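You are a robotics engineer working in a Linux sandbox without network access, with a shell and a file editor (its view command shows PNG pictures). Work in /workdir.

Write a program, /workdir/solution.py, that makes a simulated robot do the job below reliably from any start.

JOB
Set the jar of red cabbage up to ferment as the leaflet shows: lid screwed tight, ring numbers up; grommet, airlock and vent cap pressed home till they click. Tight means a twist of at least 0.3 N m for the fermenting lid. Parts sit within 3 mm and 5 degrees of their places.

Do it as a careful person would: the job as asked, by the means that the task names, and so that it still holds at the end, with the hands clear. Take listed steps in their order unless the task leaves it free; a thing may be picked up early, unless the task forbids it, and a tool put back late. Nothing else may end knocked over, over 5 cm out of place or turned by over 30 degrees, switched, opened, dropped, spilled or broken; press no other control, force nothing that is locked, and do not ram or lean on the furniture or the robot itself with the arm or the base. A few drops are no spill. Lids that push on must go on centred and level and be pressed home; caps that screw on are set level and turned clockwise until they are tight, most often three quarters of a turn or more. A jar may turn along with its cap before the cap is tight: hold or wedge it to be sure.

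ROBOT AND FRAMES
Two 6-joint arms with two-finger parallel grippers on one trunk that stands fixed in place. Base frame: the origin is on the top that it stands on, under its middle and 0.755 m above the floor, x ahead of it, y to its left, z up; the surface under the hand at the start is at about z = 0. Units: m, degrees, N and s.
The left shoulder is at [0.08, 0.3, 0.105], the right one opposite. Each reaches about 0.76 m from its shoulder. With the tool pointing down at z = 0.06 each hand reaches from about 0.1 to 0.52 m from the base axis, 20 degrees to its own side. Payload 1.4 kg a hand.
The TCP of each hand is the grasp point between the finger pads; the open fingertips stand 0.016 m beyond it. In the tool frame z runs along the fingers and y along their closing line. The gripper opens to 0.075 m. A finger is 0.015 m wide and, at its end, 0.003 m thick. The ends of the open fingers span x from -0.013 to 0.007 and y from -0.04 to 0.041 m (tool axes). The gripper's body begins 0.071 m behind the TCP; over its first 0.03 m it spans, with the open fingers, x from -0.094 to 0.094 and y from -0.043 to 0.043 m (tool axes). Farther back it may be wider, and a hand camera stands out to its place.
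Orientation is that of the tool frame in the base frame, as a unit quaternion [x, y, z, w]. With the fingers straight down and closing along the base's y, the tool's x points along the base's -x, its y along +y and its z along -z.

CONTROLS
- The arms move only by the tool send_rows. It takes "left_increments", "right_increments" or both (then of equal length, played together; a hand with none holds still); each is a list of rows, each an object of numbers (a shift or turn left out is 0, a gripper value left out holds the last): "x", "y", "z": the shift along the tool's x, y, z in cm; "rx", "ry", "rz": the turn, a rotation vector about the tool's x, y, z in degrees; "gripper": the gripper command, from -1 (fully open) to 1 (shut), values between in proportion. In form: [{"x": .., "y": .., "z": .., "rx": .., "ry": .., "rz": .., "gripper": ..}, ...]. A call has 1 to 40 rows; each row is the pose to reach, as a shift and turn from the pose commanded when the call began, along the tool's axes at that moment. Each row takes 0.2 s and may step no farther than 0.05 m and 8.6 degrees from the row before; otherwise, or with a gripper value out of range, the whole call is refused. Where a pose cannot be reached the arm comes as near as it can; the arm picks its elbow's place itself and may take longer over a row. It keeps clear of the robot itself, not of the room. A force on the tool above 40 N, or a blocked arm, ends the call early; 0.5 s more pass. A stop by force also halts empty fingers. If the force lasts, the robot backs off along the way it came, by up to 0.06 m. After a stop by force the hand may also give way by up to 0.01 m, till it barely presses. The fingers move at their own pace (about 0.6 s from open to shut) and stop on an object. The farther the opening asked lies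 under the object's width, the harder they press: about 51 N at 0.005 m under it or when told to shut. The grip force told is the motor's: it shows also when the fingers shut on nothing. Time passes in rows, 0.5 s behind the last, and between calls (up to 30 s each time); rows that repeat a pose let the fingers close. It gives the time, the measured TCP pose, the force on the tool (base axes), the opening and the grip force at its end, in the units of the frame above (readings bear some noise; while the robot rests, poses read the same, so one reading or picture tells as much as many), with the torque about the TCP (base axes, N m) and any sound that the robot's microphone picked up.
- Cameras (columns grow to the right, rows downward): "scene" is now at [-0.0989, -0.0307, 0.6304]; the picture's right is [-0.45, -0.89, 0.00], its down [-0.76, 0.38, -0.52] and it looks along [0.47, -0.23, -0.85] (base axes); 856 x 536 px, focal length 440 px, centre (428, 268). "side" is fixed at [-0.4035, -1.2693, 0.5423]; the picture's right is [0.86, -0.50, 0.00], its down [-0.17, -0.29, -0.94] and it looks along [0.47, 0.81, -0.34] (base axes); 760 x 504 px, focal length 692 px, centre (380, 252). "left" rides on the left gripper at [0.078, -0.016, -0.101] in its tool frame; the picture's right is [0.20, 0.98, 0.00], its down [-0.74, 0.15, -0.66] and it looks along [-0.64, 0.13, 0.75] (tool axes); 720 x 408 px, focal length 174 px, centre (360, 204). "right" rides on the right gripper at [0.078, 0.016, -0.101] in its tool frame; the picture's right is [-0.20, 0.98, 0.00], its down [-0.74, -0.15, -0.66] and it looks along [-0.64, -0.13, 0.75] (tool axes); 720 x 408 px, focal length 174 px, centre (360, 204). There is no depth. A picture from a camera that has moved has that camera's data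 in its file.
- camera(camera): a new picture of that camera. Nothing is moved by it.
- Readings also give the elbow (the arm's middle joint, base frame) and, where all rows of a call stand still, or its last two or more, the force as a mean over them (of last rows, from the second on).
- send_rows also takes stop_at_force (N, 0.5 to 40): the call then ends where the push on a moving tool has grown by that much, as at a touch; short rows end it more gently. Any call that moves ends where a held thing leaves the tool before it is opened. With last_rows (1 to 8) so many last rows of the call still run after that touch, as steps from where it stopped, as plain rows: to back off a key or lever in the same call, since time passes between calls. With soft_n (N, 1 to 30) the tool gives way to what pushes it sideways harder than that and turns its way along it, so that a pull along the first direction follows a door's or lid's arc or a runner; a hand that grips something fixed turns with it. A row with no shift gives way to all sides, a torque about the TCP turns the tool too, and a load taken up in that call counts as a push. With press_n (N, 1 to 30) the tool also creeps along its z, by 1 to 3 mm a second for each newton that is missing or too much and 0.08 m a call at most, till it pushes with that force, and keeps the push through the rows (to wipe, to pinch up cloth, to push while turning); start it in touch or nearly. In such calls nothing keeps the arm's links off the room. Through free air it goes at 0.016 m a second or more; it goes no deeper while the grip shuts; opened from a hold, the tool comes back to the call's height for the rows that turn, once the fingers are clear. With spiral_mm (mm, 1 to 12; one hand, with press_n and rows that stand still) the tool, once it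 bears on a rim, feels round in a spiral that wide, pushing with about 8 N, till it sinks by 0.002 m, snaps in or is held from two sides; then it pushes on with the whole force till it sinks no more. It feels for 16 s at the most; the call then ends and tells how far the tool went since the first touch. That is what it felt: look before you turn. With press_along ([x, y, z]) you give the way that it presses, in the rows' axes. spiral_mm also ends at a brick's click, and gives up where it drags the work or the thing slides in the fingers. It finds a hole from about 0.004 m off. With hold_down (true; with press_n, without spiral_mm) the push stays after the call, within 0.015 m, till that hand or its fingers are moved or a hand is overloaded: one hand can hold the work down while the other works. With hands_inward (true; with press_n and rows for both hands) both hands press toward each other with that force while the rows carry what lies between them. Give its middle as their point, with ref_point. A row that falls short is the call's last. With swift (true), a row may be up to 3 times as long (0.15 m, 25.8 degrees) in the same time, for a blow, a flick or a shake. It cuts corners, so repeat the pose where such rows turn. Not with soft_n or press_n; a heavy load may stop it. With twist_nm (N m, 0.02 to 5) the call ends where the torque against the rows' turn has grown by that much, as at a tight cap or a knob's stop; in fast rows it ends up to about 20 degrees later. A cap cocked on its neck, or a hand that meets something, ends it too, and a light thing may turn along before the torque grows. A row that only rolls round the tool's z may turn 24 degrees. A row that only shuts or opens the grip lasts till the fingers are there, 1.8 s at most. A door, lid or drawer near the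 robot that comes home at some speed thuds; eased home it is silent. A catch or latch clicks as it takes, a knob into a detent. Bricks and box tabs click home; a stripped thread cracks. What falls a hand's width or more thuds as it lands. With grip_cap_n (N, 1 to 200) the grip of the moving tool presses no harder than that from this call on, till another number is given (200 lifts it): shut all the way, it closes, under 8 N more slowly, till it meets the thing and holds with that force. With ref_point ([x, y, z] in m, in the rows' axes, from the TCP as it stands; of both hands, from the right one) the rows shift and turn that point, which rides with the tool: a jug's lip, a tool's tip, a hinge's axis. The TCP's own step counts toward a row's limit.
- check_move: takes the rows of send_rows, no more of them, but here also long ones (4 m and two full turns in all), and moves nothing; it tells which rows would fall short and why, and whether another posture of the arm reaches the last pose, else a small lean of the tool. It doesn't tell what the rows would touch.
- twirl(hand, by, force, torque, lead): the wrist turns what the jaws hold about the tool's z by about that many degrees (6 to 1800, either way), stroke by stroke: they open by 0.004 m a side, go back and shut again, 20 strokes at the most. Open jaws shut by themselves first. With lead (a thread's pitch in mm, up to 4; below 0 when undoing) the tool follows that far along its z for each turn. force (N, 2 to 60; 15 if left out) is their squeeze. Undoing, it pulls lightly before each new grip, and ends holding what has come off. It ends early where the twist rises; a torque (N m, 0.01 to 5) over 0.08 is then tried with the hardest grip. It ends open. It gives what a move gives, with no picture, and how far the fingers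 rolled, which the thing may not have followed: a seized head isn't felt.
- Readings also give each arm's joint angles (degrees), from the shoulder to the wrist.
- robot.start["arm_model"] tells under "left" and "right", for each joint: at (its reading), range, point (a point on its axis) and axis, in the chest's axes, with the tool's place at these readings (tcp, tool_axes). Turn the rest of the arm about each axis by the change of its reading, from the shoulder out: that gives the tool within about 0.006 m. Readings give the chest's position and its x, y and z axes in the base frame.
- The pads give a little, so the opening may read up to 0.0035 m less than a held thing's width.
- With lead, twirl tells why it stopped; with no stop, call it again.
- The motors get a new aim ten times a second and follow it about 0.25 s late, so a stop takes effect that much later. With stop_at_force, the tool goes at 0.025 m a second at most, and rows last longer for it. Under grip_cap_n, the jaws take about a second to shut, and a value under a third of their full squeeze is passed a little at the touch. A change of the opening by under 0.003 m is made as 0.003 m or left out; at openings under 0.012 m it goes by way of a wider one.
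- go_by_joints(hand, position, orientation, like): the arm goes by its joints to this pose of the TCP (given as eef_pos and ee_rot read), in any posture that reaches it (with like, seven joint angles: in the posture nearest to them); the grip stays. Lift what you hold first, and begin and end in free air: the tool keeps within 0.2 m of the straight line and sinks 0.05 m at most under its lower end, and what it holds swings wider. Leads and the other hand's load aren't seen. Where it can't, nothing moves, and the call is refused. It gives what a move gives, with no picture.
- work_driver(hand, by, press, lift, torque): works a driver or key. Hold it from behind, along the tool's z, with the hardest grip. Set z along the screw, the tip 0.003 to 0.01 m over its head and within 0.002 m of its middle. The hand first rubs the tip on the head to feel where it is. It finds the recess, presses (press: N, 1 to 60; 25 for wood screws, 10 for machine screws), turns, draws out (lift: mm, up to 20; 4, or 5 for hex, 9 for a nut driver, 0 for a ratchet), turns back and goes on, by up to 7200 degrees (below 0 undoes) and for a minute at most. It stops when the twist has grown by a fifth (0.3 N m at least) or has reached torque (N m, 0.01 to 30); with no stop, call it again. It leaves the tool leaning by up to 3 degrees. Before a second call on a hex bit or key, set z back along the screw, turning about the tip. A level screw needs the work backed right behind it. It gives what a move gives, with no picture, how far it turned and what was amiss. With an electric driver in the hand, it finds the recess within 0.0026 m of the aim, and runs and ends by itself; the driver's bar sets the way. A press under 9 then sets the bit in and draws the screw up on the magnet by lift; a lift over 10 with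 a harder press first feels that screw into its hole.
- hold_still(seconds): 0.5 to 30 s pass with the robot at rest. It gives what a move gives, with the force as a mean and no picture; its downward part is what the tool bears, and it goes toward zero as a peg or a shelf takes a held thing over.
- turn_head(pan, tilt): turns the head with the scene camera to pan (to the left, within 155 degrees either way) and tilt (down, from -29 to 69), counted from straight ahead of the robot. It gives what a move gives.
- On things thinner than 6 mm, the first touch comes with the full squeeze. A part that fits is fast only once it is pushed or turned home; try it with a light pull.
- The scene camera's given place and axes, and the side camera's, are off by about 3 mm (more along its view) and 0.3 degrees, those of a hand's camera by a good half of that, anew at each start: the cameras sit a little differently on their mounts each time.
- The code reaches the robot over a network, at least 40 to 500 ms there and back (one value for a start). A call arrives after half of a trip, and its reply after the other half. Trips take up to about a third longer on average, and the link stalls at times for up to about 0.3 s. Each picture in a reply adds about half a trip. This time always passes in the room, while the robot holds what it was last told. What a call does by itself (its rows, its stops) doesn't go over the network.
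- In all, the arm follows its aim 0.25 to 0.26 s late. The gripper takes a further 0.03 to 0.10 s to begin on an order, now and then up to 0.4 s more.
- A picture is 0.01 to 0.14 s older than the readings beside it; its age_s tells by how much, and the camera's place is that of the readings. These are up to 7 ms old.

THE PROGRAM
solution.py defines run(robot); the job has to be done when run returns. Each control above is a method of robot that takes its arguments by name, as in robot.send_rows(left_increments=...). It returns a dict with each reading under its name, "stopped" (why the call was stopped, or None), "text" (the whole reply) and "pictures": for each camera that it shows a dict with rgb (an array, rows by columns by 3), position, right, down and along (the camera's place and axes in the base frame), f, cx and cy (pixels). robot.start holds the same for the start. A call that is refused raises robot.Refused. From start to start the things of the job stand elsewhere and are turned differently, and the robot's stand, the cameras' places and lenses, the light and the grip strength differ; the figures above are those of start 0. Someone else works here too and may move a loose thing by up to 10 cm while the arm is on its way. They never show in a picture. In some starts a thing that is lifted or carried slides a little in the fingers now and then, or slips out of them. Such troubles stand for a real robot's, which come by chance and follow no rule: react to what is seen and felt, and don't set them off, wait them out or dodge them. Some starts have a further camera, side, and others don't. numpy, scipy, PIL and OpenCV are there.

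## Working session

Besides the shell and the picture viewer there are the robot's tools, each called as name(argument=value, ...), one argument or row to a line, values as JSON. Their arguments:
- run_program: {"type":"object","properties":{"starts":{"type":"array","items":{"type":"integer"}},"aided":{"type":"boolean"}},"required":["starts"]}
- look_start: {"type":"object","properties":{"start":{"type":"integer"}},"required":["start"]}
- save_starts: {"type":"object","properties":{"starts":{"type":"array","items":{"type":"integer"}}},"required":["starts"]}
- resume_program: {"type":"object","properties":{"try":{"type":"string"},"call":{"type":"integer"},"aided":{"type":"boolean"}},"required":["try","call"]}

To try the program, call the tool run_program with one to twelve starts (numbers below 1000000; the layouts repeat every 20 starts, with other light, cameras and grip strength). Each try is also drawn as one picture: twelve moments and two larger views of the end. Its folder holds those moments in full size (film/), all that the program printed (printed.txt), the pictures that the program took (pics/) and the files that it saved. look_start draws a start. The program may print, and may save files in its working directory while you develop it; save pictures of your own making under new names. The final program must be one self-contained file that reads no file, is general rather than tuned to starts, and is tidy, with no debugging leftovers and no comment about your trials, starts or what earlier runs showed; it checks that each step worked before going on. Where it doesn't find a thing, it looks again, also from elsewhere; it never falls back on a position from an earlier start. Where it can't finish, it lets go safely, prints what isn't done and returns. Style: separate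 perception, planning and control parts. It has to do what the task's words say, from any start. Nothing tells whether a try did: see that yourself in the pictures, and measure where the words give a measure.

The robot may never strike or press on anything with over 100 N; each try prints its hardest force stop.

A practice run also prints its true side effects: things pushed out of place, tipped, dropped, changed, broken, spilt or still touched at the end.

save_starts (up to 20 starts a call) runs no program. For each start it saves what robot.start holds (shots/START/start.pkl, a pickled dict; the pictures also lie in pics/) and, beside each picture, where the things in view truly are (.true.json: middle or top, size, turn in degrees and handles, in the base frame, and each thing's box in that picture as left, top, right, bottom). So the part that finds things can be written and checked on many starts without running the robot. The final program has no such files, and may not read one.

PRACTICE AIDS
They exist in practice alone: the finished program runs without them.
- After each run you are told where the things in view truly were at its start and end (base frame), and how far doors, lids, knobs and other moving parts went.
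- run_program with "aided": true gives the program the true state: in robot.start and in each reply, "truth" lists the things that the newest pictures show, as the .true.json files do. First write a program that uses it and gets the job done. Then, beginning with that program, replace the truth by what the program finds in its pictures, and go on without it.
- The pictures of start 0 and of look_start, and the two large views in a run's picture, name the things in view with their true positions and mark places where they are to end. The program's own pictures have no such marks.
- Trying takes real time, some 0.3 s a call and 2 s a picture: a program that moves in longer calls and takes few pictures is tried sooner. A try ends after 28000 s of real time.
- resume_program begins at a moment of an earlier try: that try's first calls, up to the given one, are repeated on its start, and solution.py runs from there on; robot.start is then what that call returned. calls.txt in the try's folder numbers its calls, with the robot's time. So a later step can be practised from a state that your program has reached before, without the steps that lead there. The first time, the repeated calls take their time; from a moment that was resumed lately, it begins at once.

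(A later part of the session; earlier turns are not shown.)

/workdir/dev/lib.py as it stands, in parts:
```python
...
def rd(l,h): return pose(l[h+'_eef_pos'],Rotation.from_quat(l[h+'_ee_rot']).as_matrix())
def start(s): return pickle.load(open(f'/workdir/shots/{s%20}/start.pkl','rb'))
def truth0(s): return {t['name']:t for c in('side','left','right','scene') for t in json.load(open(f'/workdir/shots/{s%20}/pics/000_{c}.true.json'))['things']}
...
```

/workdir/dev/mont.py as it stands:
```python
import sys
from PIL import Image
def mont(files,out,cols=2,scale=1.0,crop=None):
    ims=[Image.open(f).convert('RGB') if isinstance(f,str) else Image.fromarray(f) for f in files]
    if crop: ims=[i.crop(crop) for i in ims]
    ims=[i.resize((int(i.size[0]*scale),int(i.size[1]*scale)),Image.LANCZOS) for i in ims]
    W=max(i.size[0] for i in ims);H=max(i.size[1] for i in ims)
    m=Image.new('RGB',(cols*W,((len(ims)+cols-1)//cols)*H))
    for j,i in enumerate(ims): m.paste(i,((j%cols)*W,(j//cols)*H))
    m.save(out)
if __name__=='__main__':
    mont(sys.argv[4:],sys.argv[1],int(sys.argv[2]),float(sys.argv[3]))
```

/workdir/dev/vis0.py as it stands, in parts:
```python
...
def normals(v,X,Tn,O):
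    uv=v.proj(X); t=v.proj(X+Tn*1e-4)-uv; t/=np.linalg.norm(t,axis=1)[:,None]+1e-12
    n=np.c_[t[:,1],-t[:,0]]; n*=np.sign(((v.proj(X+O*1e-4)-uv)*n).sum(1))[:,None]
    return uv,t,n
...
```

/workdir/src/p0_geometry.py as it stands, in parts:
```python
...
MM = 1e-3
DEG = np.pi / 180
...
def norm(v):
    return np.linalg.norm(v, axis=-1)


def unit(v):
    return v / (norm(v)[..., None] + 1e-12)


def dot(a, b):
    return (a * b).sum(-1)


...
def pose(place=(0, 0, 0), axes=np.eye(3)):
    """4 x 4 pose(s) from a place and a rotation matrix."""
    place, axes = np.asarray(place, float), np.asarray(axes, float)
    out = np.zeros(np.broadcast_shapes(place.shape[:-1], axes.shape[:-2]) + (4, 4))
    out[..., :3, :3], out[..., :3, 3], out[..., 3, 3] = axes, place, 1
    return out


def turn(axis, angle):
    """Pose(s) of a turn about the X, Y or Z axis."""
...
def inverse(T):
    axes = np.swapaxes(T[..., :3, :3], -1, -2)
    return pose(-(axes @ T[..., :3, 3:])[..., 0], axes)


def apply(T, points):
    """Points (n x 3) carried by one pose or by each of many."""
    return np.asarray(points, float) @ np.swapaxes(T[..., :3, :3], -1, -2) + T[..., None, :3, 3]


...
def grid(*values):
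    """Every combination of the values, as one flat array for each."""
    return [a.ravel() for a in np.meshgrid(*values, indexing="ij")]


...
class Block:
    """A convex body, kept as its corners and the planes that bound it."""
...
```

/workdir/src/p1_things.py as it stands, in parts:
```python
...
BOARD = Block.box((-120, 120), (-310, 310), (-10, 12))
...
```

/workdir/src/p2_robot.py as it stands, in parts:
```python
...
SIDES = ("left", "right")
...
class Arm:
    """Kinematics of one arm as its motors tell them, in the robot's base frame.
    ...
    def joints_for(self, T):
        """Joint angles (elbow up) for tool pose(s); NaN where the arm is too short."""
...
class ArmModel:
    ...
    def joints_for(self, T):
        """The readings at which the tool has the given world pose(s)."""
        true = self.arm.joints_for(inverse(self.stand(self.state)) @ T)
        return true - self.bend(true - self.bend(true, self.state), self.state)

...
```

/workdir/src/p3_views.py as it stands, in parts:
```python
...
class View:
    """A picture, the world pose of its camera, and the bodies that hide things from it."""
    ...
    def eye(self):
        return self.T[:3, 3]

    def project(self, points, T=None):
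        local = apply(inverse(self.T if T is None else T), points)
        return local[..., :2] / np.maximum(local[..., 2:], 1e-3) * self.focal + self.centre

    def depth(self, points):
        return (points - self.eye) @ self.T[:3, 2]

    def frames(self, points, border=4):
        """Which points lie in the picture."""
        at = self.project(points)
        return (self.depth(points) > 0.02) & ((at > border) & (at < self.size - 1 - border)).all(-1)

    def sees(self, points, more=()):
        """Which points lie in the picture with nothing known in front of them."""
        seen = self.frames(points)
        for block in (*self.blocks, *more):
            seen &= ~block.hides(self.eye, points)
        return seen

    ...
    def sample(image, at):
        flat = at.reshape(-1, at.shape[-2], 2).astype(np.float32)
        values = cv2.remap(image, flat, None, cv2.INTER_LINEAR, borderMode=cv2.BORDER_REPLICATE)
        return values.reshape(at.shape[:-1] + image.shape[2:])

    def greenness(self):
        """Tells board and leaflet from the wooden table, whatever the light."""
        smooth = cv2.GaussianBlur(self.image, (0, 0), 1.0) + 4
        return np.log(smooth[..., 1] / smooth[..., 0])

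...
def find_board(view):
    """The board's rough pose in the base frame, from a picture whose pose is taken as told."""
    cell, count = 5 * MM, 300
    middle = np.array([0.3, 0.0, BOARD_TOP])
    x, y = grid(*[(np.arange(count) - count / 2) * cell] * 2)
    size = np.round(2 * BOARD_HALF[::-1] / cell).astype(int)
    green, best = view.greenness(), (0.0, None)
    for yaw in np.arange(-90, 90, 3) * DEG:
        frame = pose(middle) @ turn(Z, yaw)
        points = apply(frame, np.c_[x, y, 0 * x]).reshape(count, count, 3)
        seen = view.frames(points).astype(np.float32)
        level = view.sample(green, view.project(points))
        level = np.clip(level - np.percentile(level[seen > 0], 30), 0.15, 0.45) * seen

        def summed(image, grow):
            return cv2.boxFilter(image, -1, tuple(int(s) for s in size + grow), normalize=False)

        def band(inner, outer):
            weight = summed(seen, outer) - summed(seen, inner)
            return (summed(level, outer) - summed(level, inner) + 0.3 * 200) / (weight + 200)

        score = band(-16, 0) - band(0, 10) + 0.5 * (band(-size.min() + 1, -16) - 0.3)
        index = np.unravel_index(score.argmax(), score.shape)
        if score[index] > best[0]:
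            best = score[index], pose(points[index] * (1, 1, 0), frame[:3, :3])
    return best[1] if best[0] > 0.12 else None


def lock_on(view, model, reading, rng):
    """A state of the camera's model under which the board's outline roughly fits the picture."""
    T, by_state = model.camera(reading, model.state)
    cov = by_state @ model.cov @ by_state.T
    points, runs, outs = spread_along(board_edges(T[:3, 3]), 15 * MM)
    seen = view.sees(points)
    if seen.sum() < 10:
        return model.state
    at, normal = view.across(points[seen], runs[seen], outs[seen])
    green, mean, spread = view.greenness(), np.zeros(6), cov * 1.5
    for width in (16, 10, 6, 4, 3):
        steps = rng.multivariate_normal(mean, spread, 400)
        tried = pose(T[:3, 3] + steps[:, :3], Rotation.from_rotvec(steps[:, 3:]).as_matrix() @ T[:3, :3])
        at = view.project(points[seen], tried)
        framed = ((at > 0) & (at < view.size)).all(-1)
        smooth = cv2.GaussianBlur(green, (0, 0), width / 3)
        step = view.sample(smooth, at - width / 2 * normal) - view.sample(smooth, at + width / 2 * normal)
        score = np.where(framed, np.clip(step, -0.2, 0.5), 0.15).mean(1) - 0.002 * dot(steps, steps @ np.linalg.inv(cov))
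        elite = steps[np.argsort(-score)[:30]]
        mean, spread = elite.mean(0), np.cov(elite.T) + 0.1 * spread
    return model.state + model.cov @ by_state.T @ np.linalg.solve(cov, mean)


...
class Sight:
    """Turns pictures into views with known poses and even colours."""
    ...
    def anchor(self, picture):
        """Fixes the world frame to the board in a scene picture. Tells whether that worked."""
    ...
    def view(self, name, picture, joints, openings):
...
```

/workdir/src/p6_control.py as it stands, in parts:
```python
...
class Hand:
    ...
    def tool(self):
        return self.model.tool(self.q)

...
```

```bash
cd /workdir; grep -h "fit 0.[0-5]" runs/014_*/log.txt; cat >> dev/lib.py <<'E'
def filepic(path):
    from PIL import Image
    d=json.load(open(path[:-4]+'.json')); d['rgb']=np.array(Image.open(path).convert('RGB')); return d
def load(run):
    f=open(f'/workdir/runs/{run}/log.pkl','rb'); L=[]
    while True:
        try: e=pickle.load(f)
        except Exception: break
        e['pic']['rgb']=cv2.imdecode(e['pic']['rgb'],1); L.append(e)
    return L
E
cat > dev/t8.py <<'E'
from lib import *
ims=[]
for s in(26,27):
    p=filepic(f'runs/014_start{s}/pics/000_scene.png'); v=View('scene',p); b=find_board(v); print(None if b is None else (b[:3,3],b[1,0]))
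    ims+=[p['rgb'],np.clip((v.greenness()+.8)*255,0,255).astype(np.uint8)]
mont(ims,'v/a.png',2,.8)
E
python3 dev/t8.py
```

```text
pic 21 right airlock float fit 0.58 t=64
(array([ 0.086, -0.726,  0.   ]), np.float64(0.9135454576426009))
None
```

View /workdir/v/a.png

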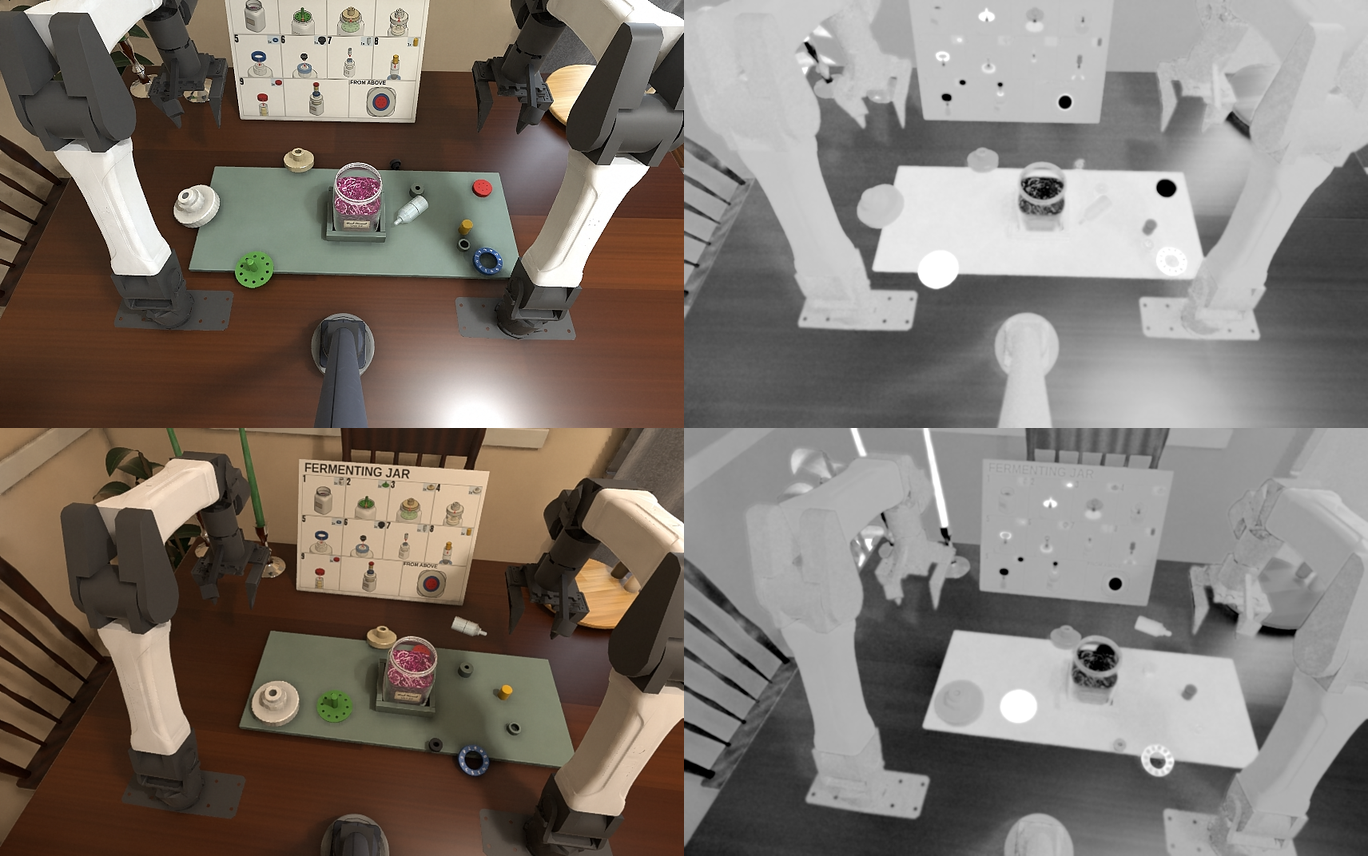

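```bash
cd /workdir; python3 - <<'E'
s=open('src/p3_views.py').read()
a=s.index("    green, best = view.greenness()"); b=s.index("def lock_on(")
s=s[:a]+'''    green, best = view.greenness(), (0.0, None)
    green = np.clip(green - np.percentile(green, 96), -0.5, 0) + 0.25

    def summed(image, grow):
        return cv2.boxFilter(image, -1, tuple(int(s) for s in size + grow), normalize=False,
                             borderType=cv2.BORDER_CONSTANT)

    for yaw in np.arange(-90, 90, 3) * DEG:
        frame = pose(middle) @ turn(Z, yaw)
        points = apply(frame, np.c_[x, y, 0 * x]).reshape(count, count, 3)
        level = view.sample(green, view.project(points)) * view.frames(points)
        score = (summed(level, 0) - 0.8 * (summed(level, 12) - summed(level, 0))) / size.prod()
        index = np.unravel_index(score.argmax(), score.shape)
        if score[index] > best[0]:
            best = score[index], pose(points[index] * (1, 1, 0), frame[:3, :3])
    return best[1] if best[0] > 0.08 else None


'''+s[b:]
open('src/p3_views.py','w').write(s)
E
cat > dev/t8.py <<'E'
from lib import *
o=[]
for f in sorted(glob.glob('runs/014*/pics/000_scene.png'))+[f'shots/{s}/pics/000_scene.png' for s in range(20)]:
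    s=int(f.split('/')[1].split('start')[-1]); st=start(s); p=filepic(f); b=find_board(View('scene',p))
    S=Sight({h:Arm(st['arm_model'][h],np.array(st['chest position'])) for h in SIDES},st['pictures']); ok=S.anchor(p)
    o.append('%d:%.0f/%s'%(s,norm(b[:2,3]-truth0(s)['fermenting board']['centre'][:2])*1e3,ok))
print(*o)
NAMES=['press plate','stoneware weight','fermenting lid','day counter ring','grommet','airlock','airlock float','vent cap']
rows={n:[] for n in NAMES}
for run in('014_start25','014_start32','014_start36','014_start29','014_start31','014_start22'):
    L=load(run)
    for n in NAMES:
        E=[e for e in L if e['tag']==n]
        if not E: rows[n].append(np.zeros((220,220,3),np.uint8)); continue
        e=E[-1]; v=View(e['cam'],e['pic']); v.T=e['T']; c=apply(e['base'],[e['truth'][n]['centre']]); u=v.project(c)[0]
        r=int(max(e['truth'][n]['size'])*.72*v.focal/v.depth(c)[0])+6
        rows[n].append(cv2.resize(cv2.getRectSubPix(e['pic']['rgb'],(2*r,2*r),tuple(u)),(220,220),interpolation=cv2.INTER_CUBIC)[::-1,::-1].copy())
mont([rows[n][i] for i in range(6) for n in NAMES],'v/a.png',8)
E
python3 dev/t8.py
```

```text
22:0/True 25:5/True 26:5/True 27:7/True 29:5/True 31:5/True 32:5/True 36:10/True 0:5/True 1:11/True 2:0/True 3:0/True 4:0/True 5:0/True 6:0/True 7:10/True 8:7/True 9:5/True 10:0/True 11:5/True 12:0/True 13:0/True 14:5/True 15:5/True 16:5/True 17:11/True 18:0/True 19:0/True
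```

View /workdir/v/a.png

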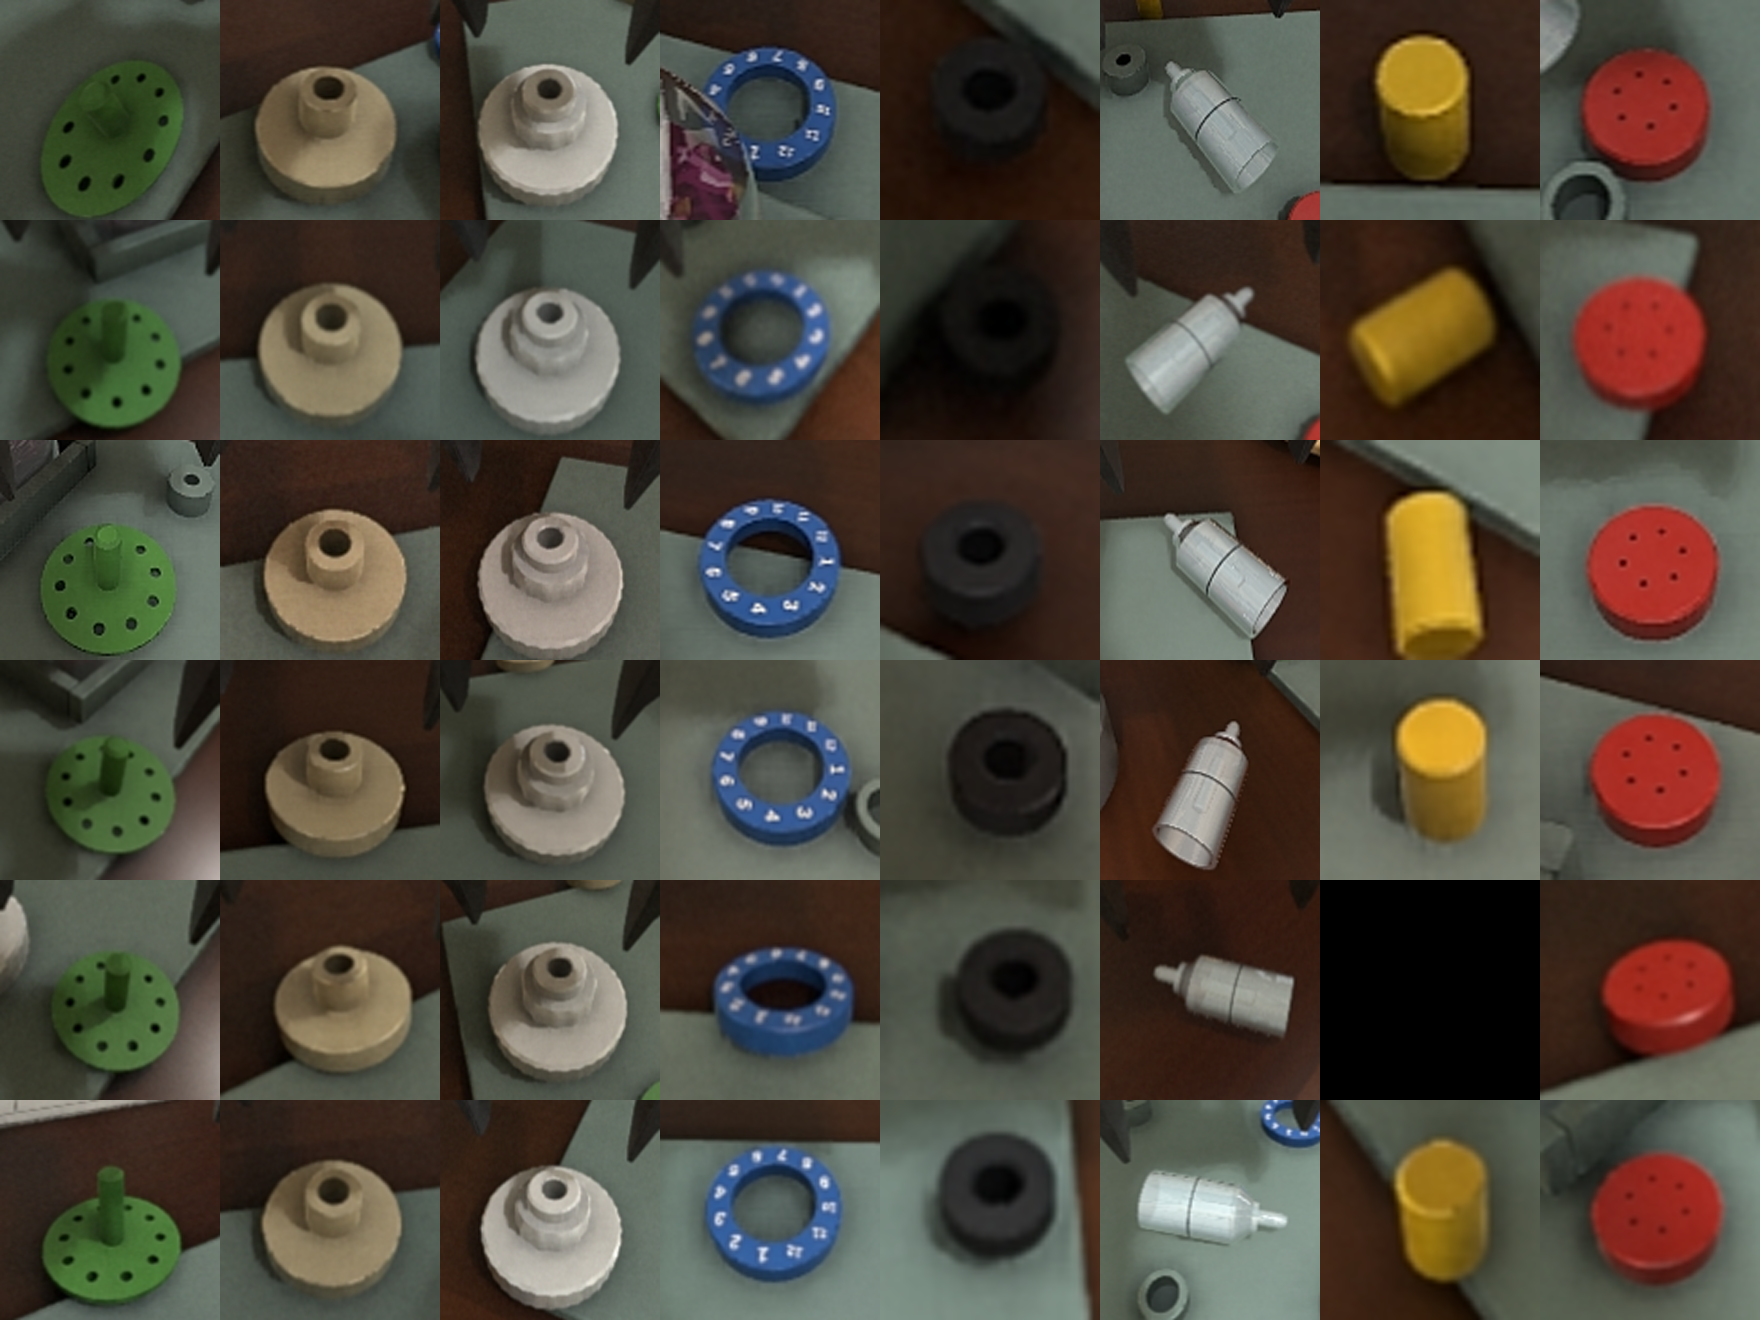

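```bash
cd /workdir; cat >> src/p1_things.py <<'E'


# ======================================================================================
# Models: the parts
# ======================================================================================

class Shape:
    """A solid of revolution, given by its section (radius, height in mm; anticlockwise).
    Its frame lies on its axis at half its height, with z toward the end that is to be on top."""

    def __init__(self, section):
        section = np.array(section, float) * MM
        self.radius, self.height = section.max(0)
        self.section = section - (0, self.height / 2)
        self.reach = norm(self.section).max()
        self.normals = unit(np.roll(self.section, -1, 0) - self.section)[:, ::-1] * (1, -1)
        self.cell = 0.25 * MM
        self.filled = np.zeros((int(self.radius / self.cell) + 3, int(self.height / self.cell) + 5), np.uint8)
        cv2.fillPoly(self.filled, [np.round(section[:, ::-1] / self.cell + (2, 0)).astype(np.int32)], 1)
        self.outlines = {}
        hull = self.section[ConvexHull(self.section).vertices]
        around, k = grid(np.arange(12) * np.pi / 6, np.flatnonzero(hull[:, 0] > 0))
        self.block = Block(self.revolve(hull[k], around))

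    @staticmethod
    def revolve(in_section, around):
        radius, height = np.moveaxis(np.asarray(in_section), -1, 0)
        return np.stack(np.broadcast_arrays(radius * np.cos(around), radius * np.sin(around), height), -1)

    def contains(self, points):
        i = np.minimum(norm(points[..., :2]) / self.cell + 0.5, self.filled.shape[0] - 1).astype(int)
        j = np.clip((points[..., 2] + self.height / 2) / self.cell + 2.5, 0, self.filled.shape[1] - 1).astype(int)
        return self.filled[i, j] > 0

    def distance(self, points):
        """How far points (in the shape's frame) lie outside the solid."""
        flat = np.stack([norm(points[..., :2]), points[..., 2]], -1)[..., None, :] - self.section
        sides = np.roll(self.section, -1, 0) - self.section
        share = np.clip(dot(flat, sides) / dot(sides, sides), 0, 1)
        return norm(flat - share[..., None] * sides).min(-1) * np.where(self.contains(points), -1, 1)

    def outline(self, T, eye):
        """The edges that show from the eye when the shape has pose T: their points, runs and outward
        directions in the world, and which of them lie against the background."""
        local = apply(inverse(T), [eye])[0]
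        key = (round(np.arctan2(local[2], norm(local[:2])) / (2 * DEG)), round(np.log(norm(local)) / 0.15))
        if key not in self.outlines:
            self.outlines[key] = self.trace(self.revolve(
                np.exp(key[1] * 0.15) * np.array([np.cos(key[0] * 2 * DEG), np.sin(key[0] * 2 * DEG)]), 0))
        points, runs, outs, outer = self.outlines[key]
        T = T @ turn(Z, np.arctan2(local[1], local[0]))
        return apply(T, points), runs @ T[:3, :3].T, outs @ T[:3, :3].T, outer

    def trace(self, eye):
        """Rims and flanks as seen from an eye in the shape's x-z plane."""
        spacing = np.clip(self.reach / 11, 1.2 * MM, 3.5 * MM)
        found = []
        for i, (corner, normal) in enumerate(zip(self.section, self.normals)):
            before, after = self.normals[i - 1], self.section[(i + 1) % len(self.section)]
            if corner[0] > 0 and before[0] * normal[1] - before[1] * normal[0] > 0:
                around = np.linspace(0, 2 * np.pi, max(14, int(2 * np.pi * corner[0] / spacing)), endpoint=False)
                points = self.revolve(corner, around)
                faces = sum(dot(self.revolve(n, around), eye - points) > 0 for n in (before, normal))
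                sharp = (faces == 1) | ((faces == 2) & (before @ normal < 0.5))
                found.append([a[sharp] for a in (points, self.revolve((1, 0), around + np.pi / 2),
                                                 self.revolve(unit(before + normal), around), faces == 1)])
            grazing = (normal @ corner - normal[1] * eye[2]) / (normal[0] * eye[0] + 1e-12)
            if normal[0] > 0.05 and abs(grazing) < 1:
                count = max(1, int(norm(after - corner) / spacing))
                share, around = grid((np.arange(count) + 0.5) / count, np.arccos(grazing) * np.array([-1, 1]))
                found.append([self.revolve(corner + share[:, None] * (after - corner), around),
                              self.revolve(unit(after - corner), around), self.revolve(normal, around), share > 0])
        points, runs, outs, rims = (np.concatenate(column) for column in zip(*found))
        rays = unit(eye - points)[:, None] * np.arange(0, 2 * self.reach, 0.8 * MM)[:, None]
        hidden = self.contains((points + 0.6 * MM * outs)[:, None] + rays).any(1)
        outer = rims & ~self.contains((points + 1.5 * MM * outs)[:, None] - rays).any(1)
        return [a[~hidden] for a in (points, runs, outs, outer)]
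E
cat > src/p1_z_parts.py <<'E'


class Part:
    """What is known of a part beforehand."""

    def __init__(self, name, section, colour, spread, shade):
        self.name, self.shape = name, Shape(section)
        self.colour, self.spread, self.shade = np.array(colour), np.array(spread), shade


PLATE = Part("press plate", [(0, 0), (35, 0), (35, 4), (6, 4), (6, 42), (0, 42)], (0, 0), (1, 1), (0, 1))
WEIGHT = Part("stoneware weight", [(7, 0), (33, 0), (33, 14), (12, 14), (12, 31), (7, 31)], (0, 0), (1, 1), (0, 1))
LID = Part("fermenting lid", [(7, 16), (41.5, 16), (41.5, 0), (45, 0), (45, 20), (21, 20), (21, 37), (15, 37), (15, 49), (7, 49)], (0, 0), (1, 1), (0, 1))
RING = Part("day counter ring", [(16, 0), (26, 0), (26, 10), (16, 10)], (0, 0), (1, 1), (0, 1))
GROMMET = Part("grommet", [(4, 0), (6.5, 0), (6.5, 9), (12, 9), (12, 17), (4, 17)], (0, 0), (1, 1), (0, 1))
AIRLOCK = Part("airlock", [(0, 0), (2.5, 0), (4, 3), (4, 15), (8, 15), (8, 19), (16, 28), (16, 77), (14.5, 77), (14.5, 30), (0, 30)], (0, 0), (1, 1), (0, 1))
FLOAT = Part("airlock float", [(0, 26), (8.5, 26), (8.5, 0), (10, 0), (10, 28), (0, 28)], (0, 0), (1, 1), (0, 1))
CAP = Part("vent cap", [(0, 8), (16.5, 8), (16.5, 0), (20, 0), (20, 11), (0, 11)], (0, 0), (1, 1), (0, 1))
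PARTS = (PLATE, WEIGHT, LID, RING, GROMMET, AIRLOCK, FLOAT, CAP)
E
cat >> dev/lib.py <<'E'
def replay(run,upto=None):
    """views of a logged run, localised anew"""
    st=pickle.load(open(f'/workdir/runs/{run}/start.pkl','rb')); L=load(run)[:upto]
    arms={h:Arm(st['arm_model'][h],np.array([0,0,.105])) for h in SIDES}
    S=Sight(arms,{c:filepic(f'/workdir/runs/{run}/pics/000_{c}.png') for c in SIDES}); S.anchor(filepic(f'/workdir/runs/{run}/pics/000_scene.png')); V=[]
    for e in L:
        J={h:arms[h].joints_for(rd(e['last'],h)) for h in SIDES}
        v=S.view(e['cam'],e['pic'],J,{h:e['last'][h+'_grip_width'] for h in SIDES}); v.e=e; v.tag=e['tag']; v.run=run; V.append(v)
        v.tools={h:S.models[h].tool(J[h]) for h in SIDES}; del e['pic']
    return S,V
def tw(v,name):
    t=v.e['truth']; return np.array(t[name]['centre'])-np.r_[t['fermenting board']['centre'][:2],0]
RUNS=['014_start25','014_start32','014_start36','014_start29','014_start31','014_start22','009_start0']
E
cat > dev/t9.py <<'E'
from lib import *
import matplotlib; matplotlib.use('Agg'); import matplotlib.pyplot as plt
S_={p.name:[] for p in PARTS}; S_.update(board=[],table=[],socket=[]); rng=np.random.default_rng(0); G=[]
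for run in RUNS:
    S,V=replay(run)
    for v in V:
        im=cv2.GaussianBlur(v.image,(0,0),.7)
        for p in PARTS:
            t=v.e['truth'].get(p.name)
            if t is None or t['tilt']>3 and p is not AIRLOCK: continue
            c=tw(v,p.name)
            if p is AIRLOCK: P=c+rng.uniform(-1,1,(30,3))*.005
            else:
                P,r,o,outer=p.shape.outline(pose(c),v.eye); P=(P-o*.003)[outer]
            ok=v.sees(P)
            if ok.any() and v.depth(c)*1.0/v.focal<.0016: S_[p.name].append(v.sample(im,v.project(P[ok])))
        P=np.c_[rng.uniform(-.2,.2,150),rng.uniform(-.5,.4,150),np.full(150,.006)]; P=P[v.sees(P)]
        if len(P)==0: continue
        on=BOARD.distance(P); col=v.sample(im,v.project(P)); S_['board'].append(col[on<-.005]); S_['table'].append(col[on>.012])
    G.append([S.gains[k] for k in('scene','left','right')])
print(np.array(G).reshape(len(G),-1))
fig,ax=plt.subplots(1,3,figsize=(18,7)); cols=dict(zip(S_,['g','tan','m','b','k','c','y','r','0.6','saddlebrown','0.3']))
for k in list(S_)[::-1]:
    if not S_[k]: continue
    C=np.concatenate(S_[k])+6; C=C[rng.permutation(len(C))[:1500]]; u=np.log(C[:,0]/C[:,1]); w=np.log(C[:,2]/C[:,1]); l=np.log(C.mean(1)/120)
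    print(k,[np.percentile(x,[5,25,50,75,95]).round(2).tolist() for x in(u,w,l)])
    for a,(x,y) in zip(ax,((u,w),(u,l),(w,l))): a.plot(x,y,'.',ms=2,color=cols[k],label=k)
for a in ax: a.grid()
ax[0].legend(markerscale=5); plt.tight_layout(); plt.savefig('v/a.png',dpi=90)
E
python3 dev/t9.py
```

```text
Traceback (most recent call last):
  File "/workdir/dev/t9.py", line 2, in <module>
    import matplotlib; matplotlib.use('Agg'); import matplotlib.pyplot as plt
    ^^^^^^^^^^^^^^^^^
ModuleNotFoundError: No module named 'matplotlib'
```

View /workdir/v/a.png

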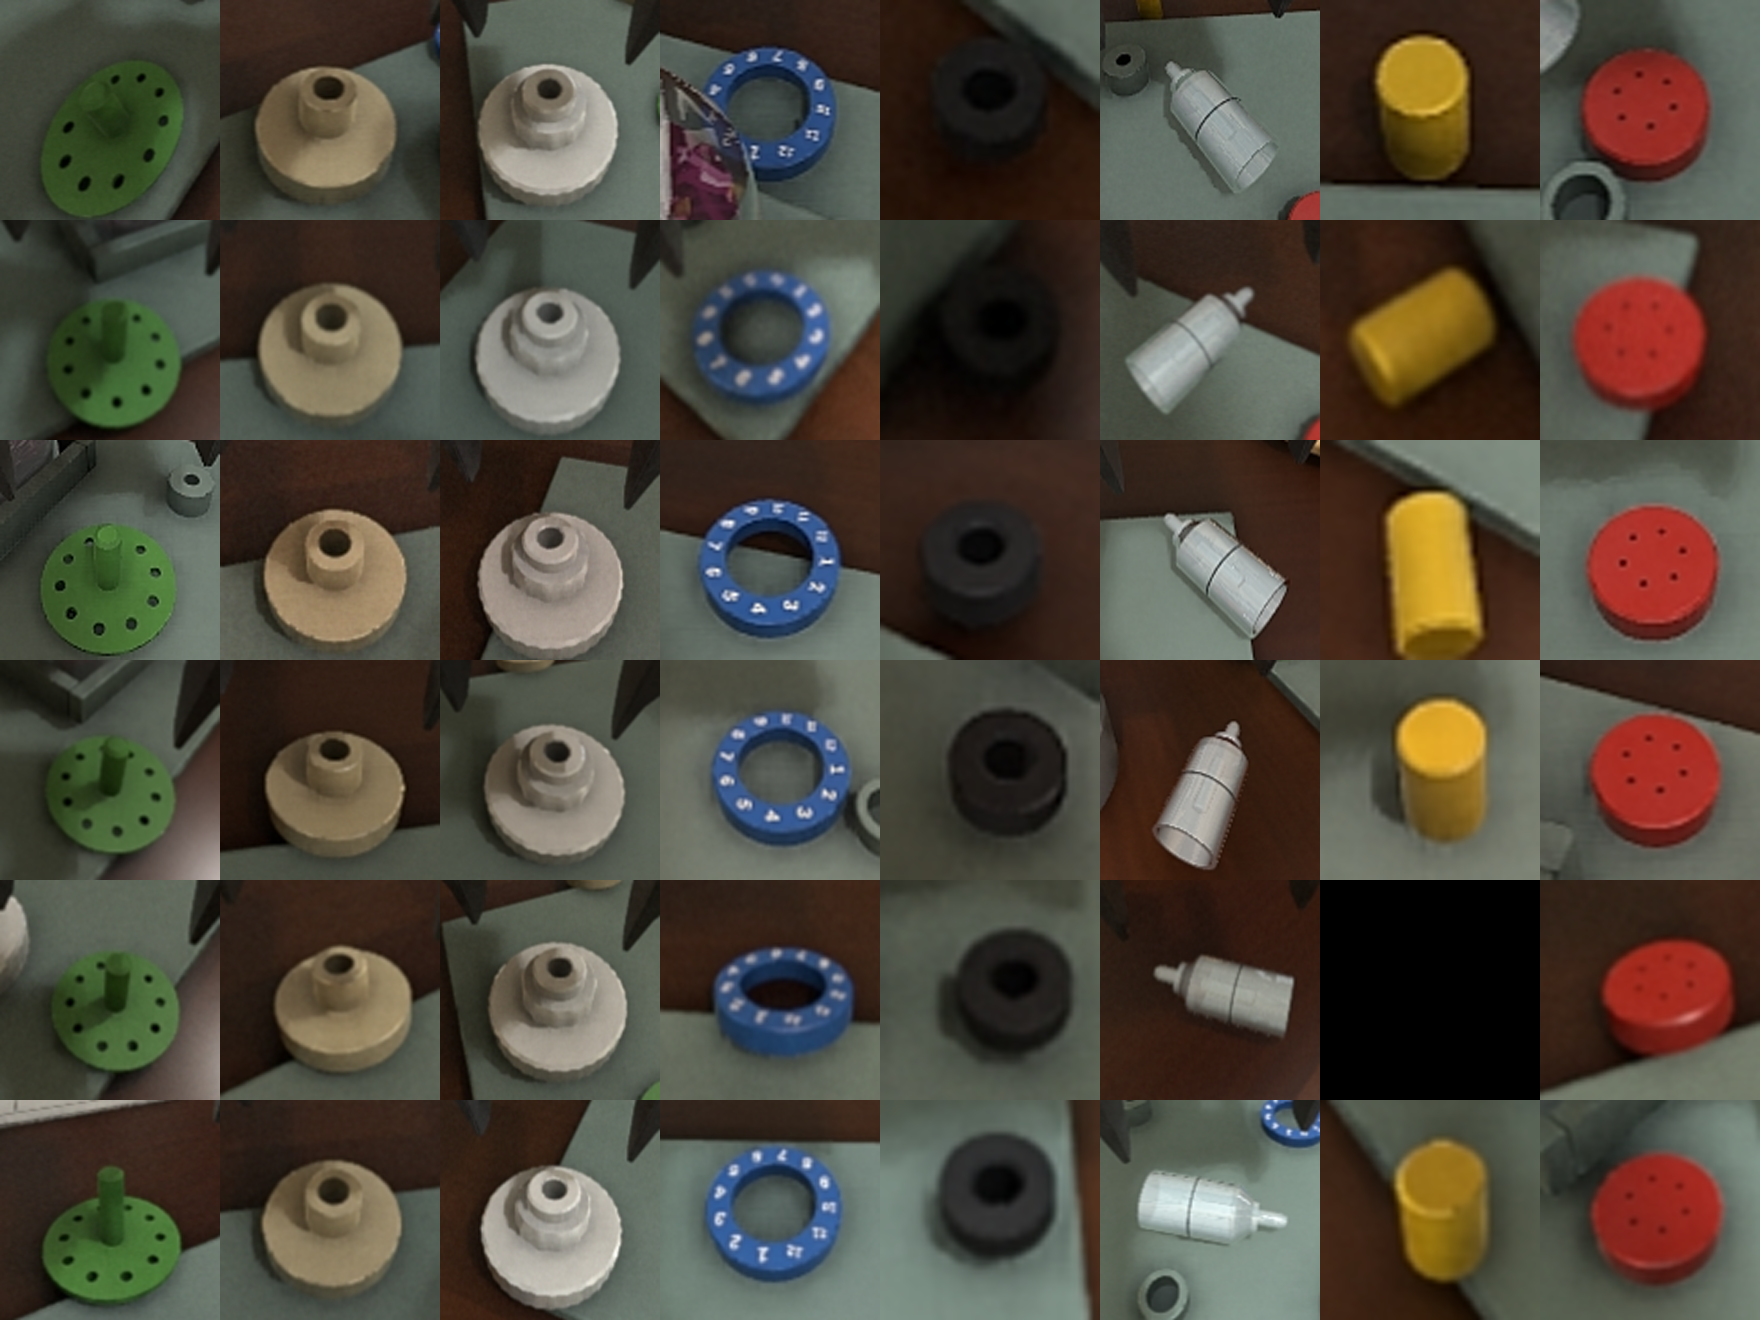

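```bash
cd /workdir && ls -la src dev && wc -l src/*.py
```

```text
dev:
total 652
drwxr-xr-x  2 agent agent   4096 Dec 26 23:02 .
drwxr-xr-x 10 agent agent   4096 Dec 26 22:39 ..
-rw-r--r--  1 agent agent   4329 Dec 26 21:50 base0.py
-rwxr-xr-x  1 agent agent    183 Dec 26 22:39 build.sh
-rw-r--r--  1 agent agent 546651 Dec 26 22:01 cal1.pkl
-rw-r--r--  1 agent agent   5670 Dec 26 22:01 cal1.py
-rw-r--r--  1 agent agent   2431 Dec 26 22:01 cal2.py
-rw-r--r--  1 agent agent   1142 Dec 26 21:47 e1.py
-rw-r--r--  1 agent agent   1555 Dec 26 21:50 e2.py
-rw-r--r--  1 agent agent   1335 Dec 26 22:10 e3.py
-rw-r--r--  1 agent agent    938 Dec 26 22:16 e4.py
-rw-r--r--  1 agent agent   2113 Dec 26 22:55 e5.py
-rw-r--r--  1 agent agent   1139 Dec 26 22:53 e6.py
-rw-r--r--  1 agent agent    539 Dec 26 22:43 e_common.py
-rw-r--r--  1 agent agent   1265 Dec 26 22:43 hooks.py
-rw-r--r--  1 agent agent   2742 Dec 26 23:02 lib.py
-rw-r--r--  1 agent agent    619 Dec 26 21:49 mont.py
-rw-r--r--  1 agent agent    616 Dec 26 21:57 t1.py
-rw-r--r--  1 agent agent    516 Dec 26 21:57 t2.py
-rw-r--r--  1 agent agent   1866 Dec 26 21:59 t3.py
-rw-r--r--  1 agent agent   1078 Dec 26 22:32 t4.py
-rw-r--r--  1 agent agent   1079 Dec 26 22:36 t5.py
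-rw-r--r--  1 agent agent   1528 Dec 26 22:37 t6.py
-rw-r--r--  1 agent agent    896 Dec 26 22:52 t7.py
-rw-r--r--  1 agent agent   1265 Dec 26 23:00 t8.py
-rw-r--r--  1 agent agent   1698 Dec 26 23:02 t9.py
-rw-r--r--  1 agent agent   4590 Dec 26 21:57 vis0.py

src:
total 64
drwxr-xr-x  2 agent agent  4096 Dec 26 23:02 .
drwxr-xr-x 10 agent agent  4096 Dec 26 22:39 ..
-rw-r--r--  1 agent agent  4564 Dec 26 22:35 p0_geometry.py
-rw-r--r--  1 agent agent  6680 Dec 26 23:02 p1_things.py
-rw-r--r--  1 agent agent  1292 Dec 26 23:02 p1_z_parts.py
-rw-r--r--  1 agent agent  9040 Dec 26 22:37 p2_robot.py
-rw-r--r--  1 agent agent 12297 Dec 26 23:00 p3_views.py
-rw-r--r--  1 agent agent  6273 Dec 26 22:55 p6_control.py
  139 src/p0_geometry.py
  116 src/p1_things.py
   19 src/p1_z_parts.py
  190 src/p2_robot.py
  250 src/p3_views.py
  140 src/p6_control.py
  854 total
```

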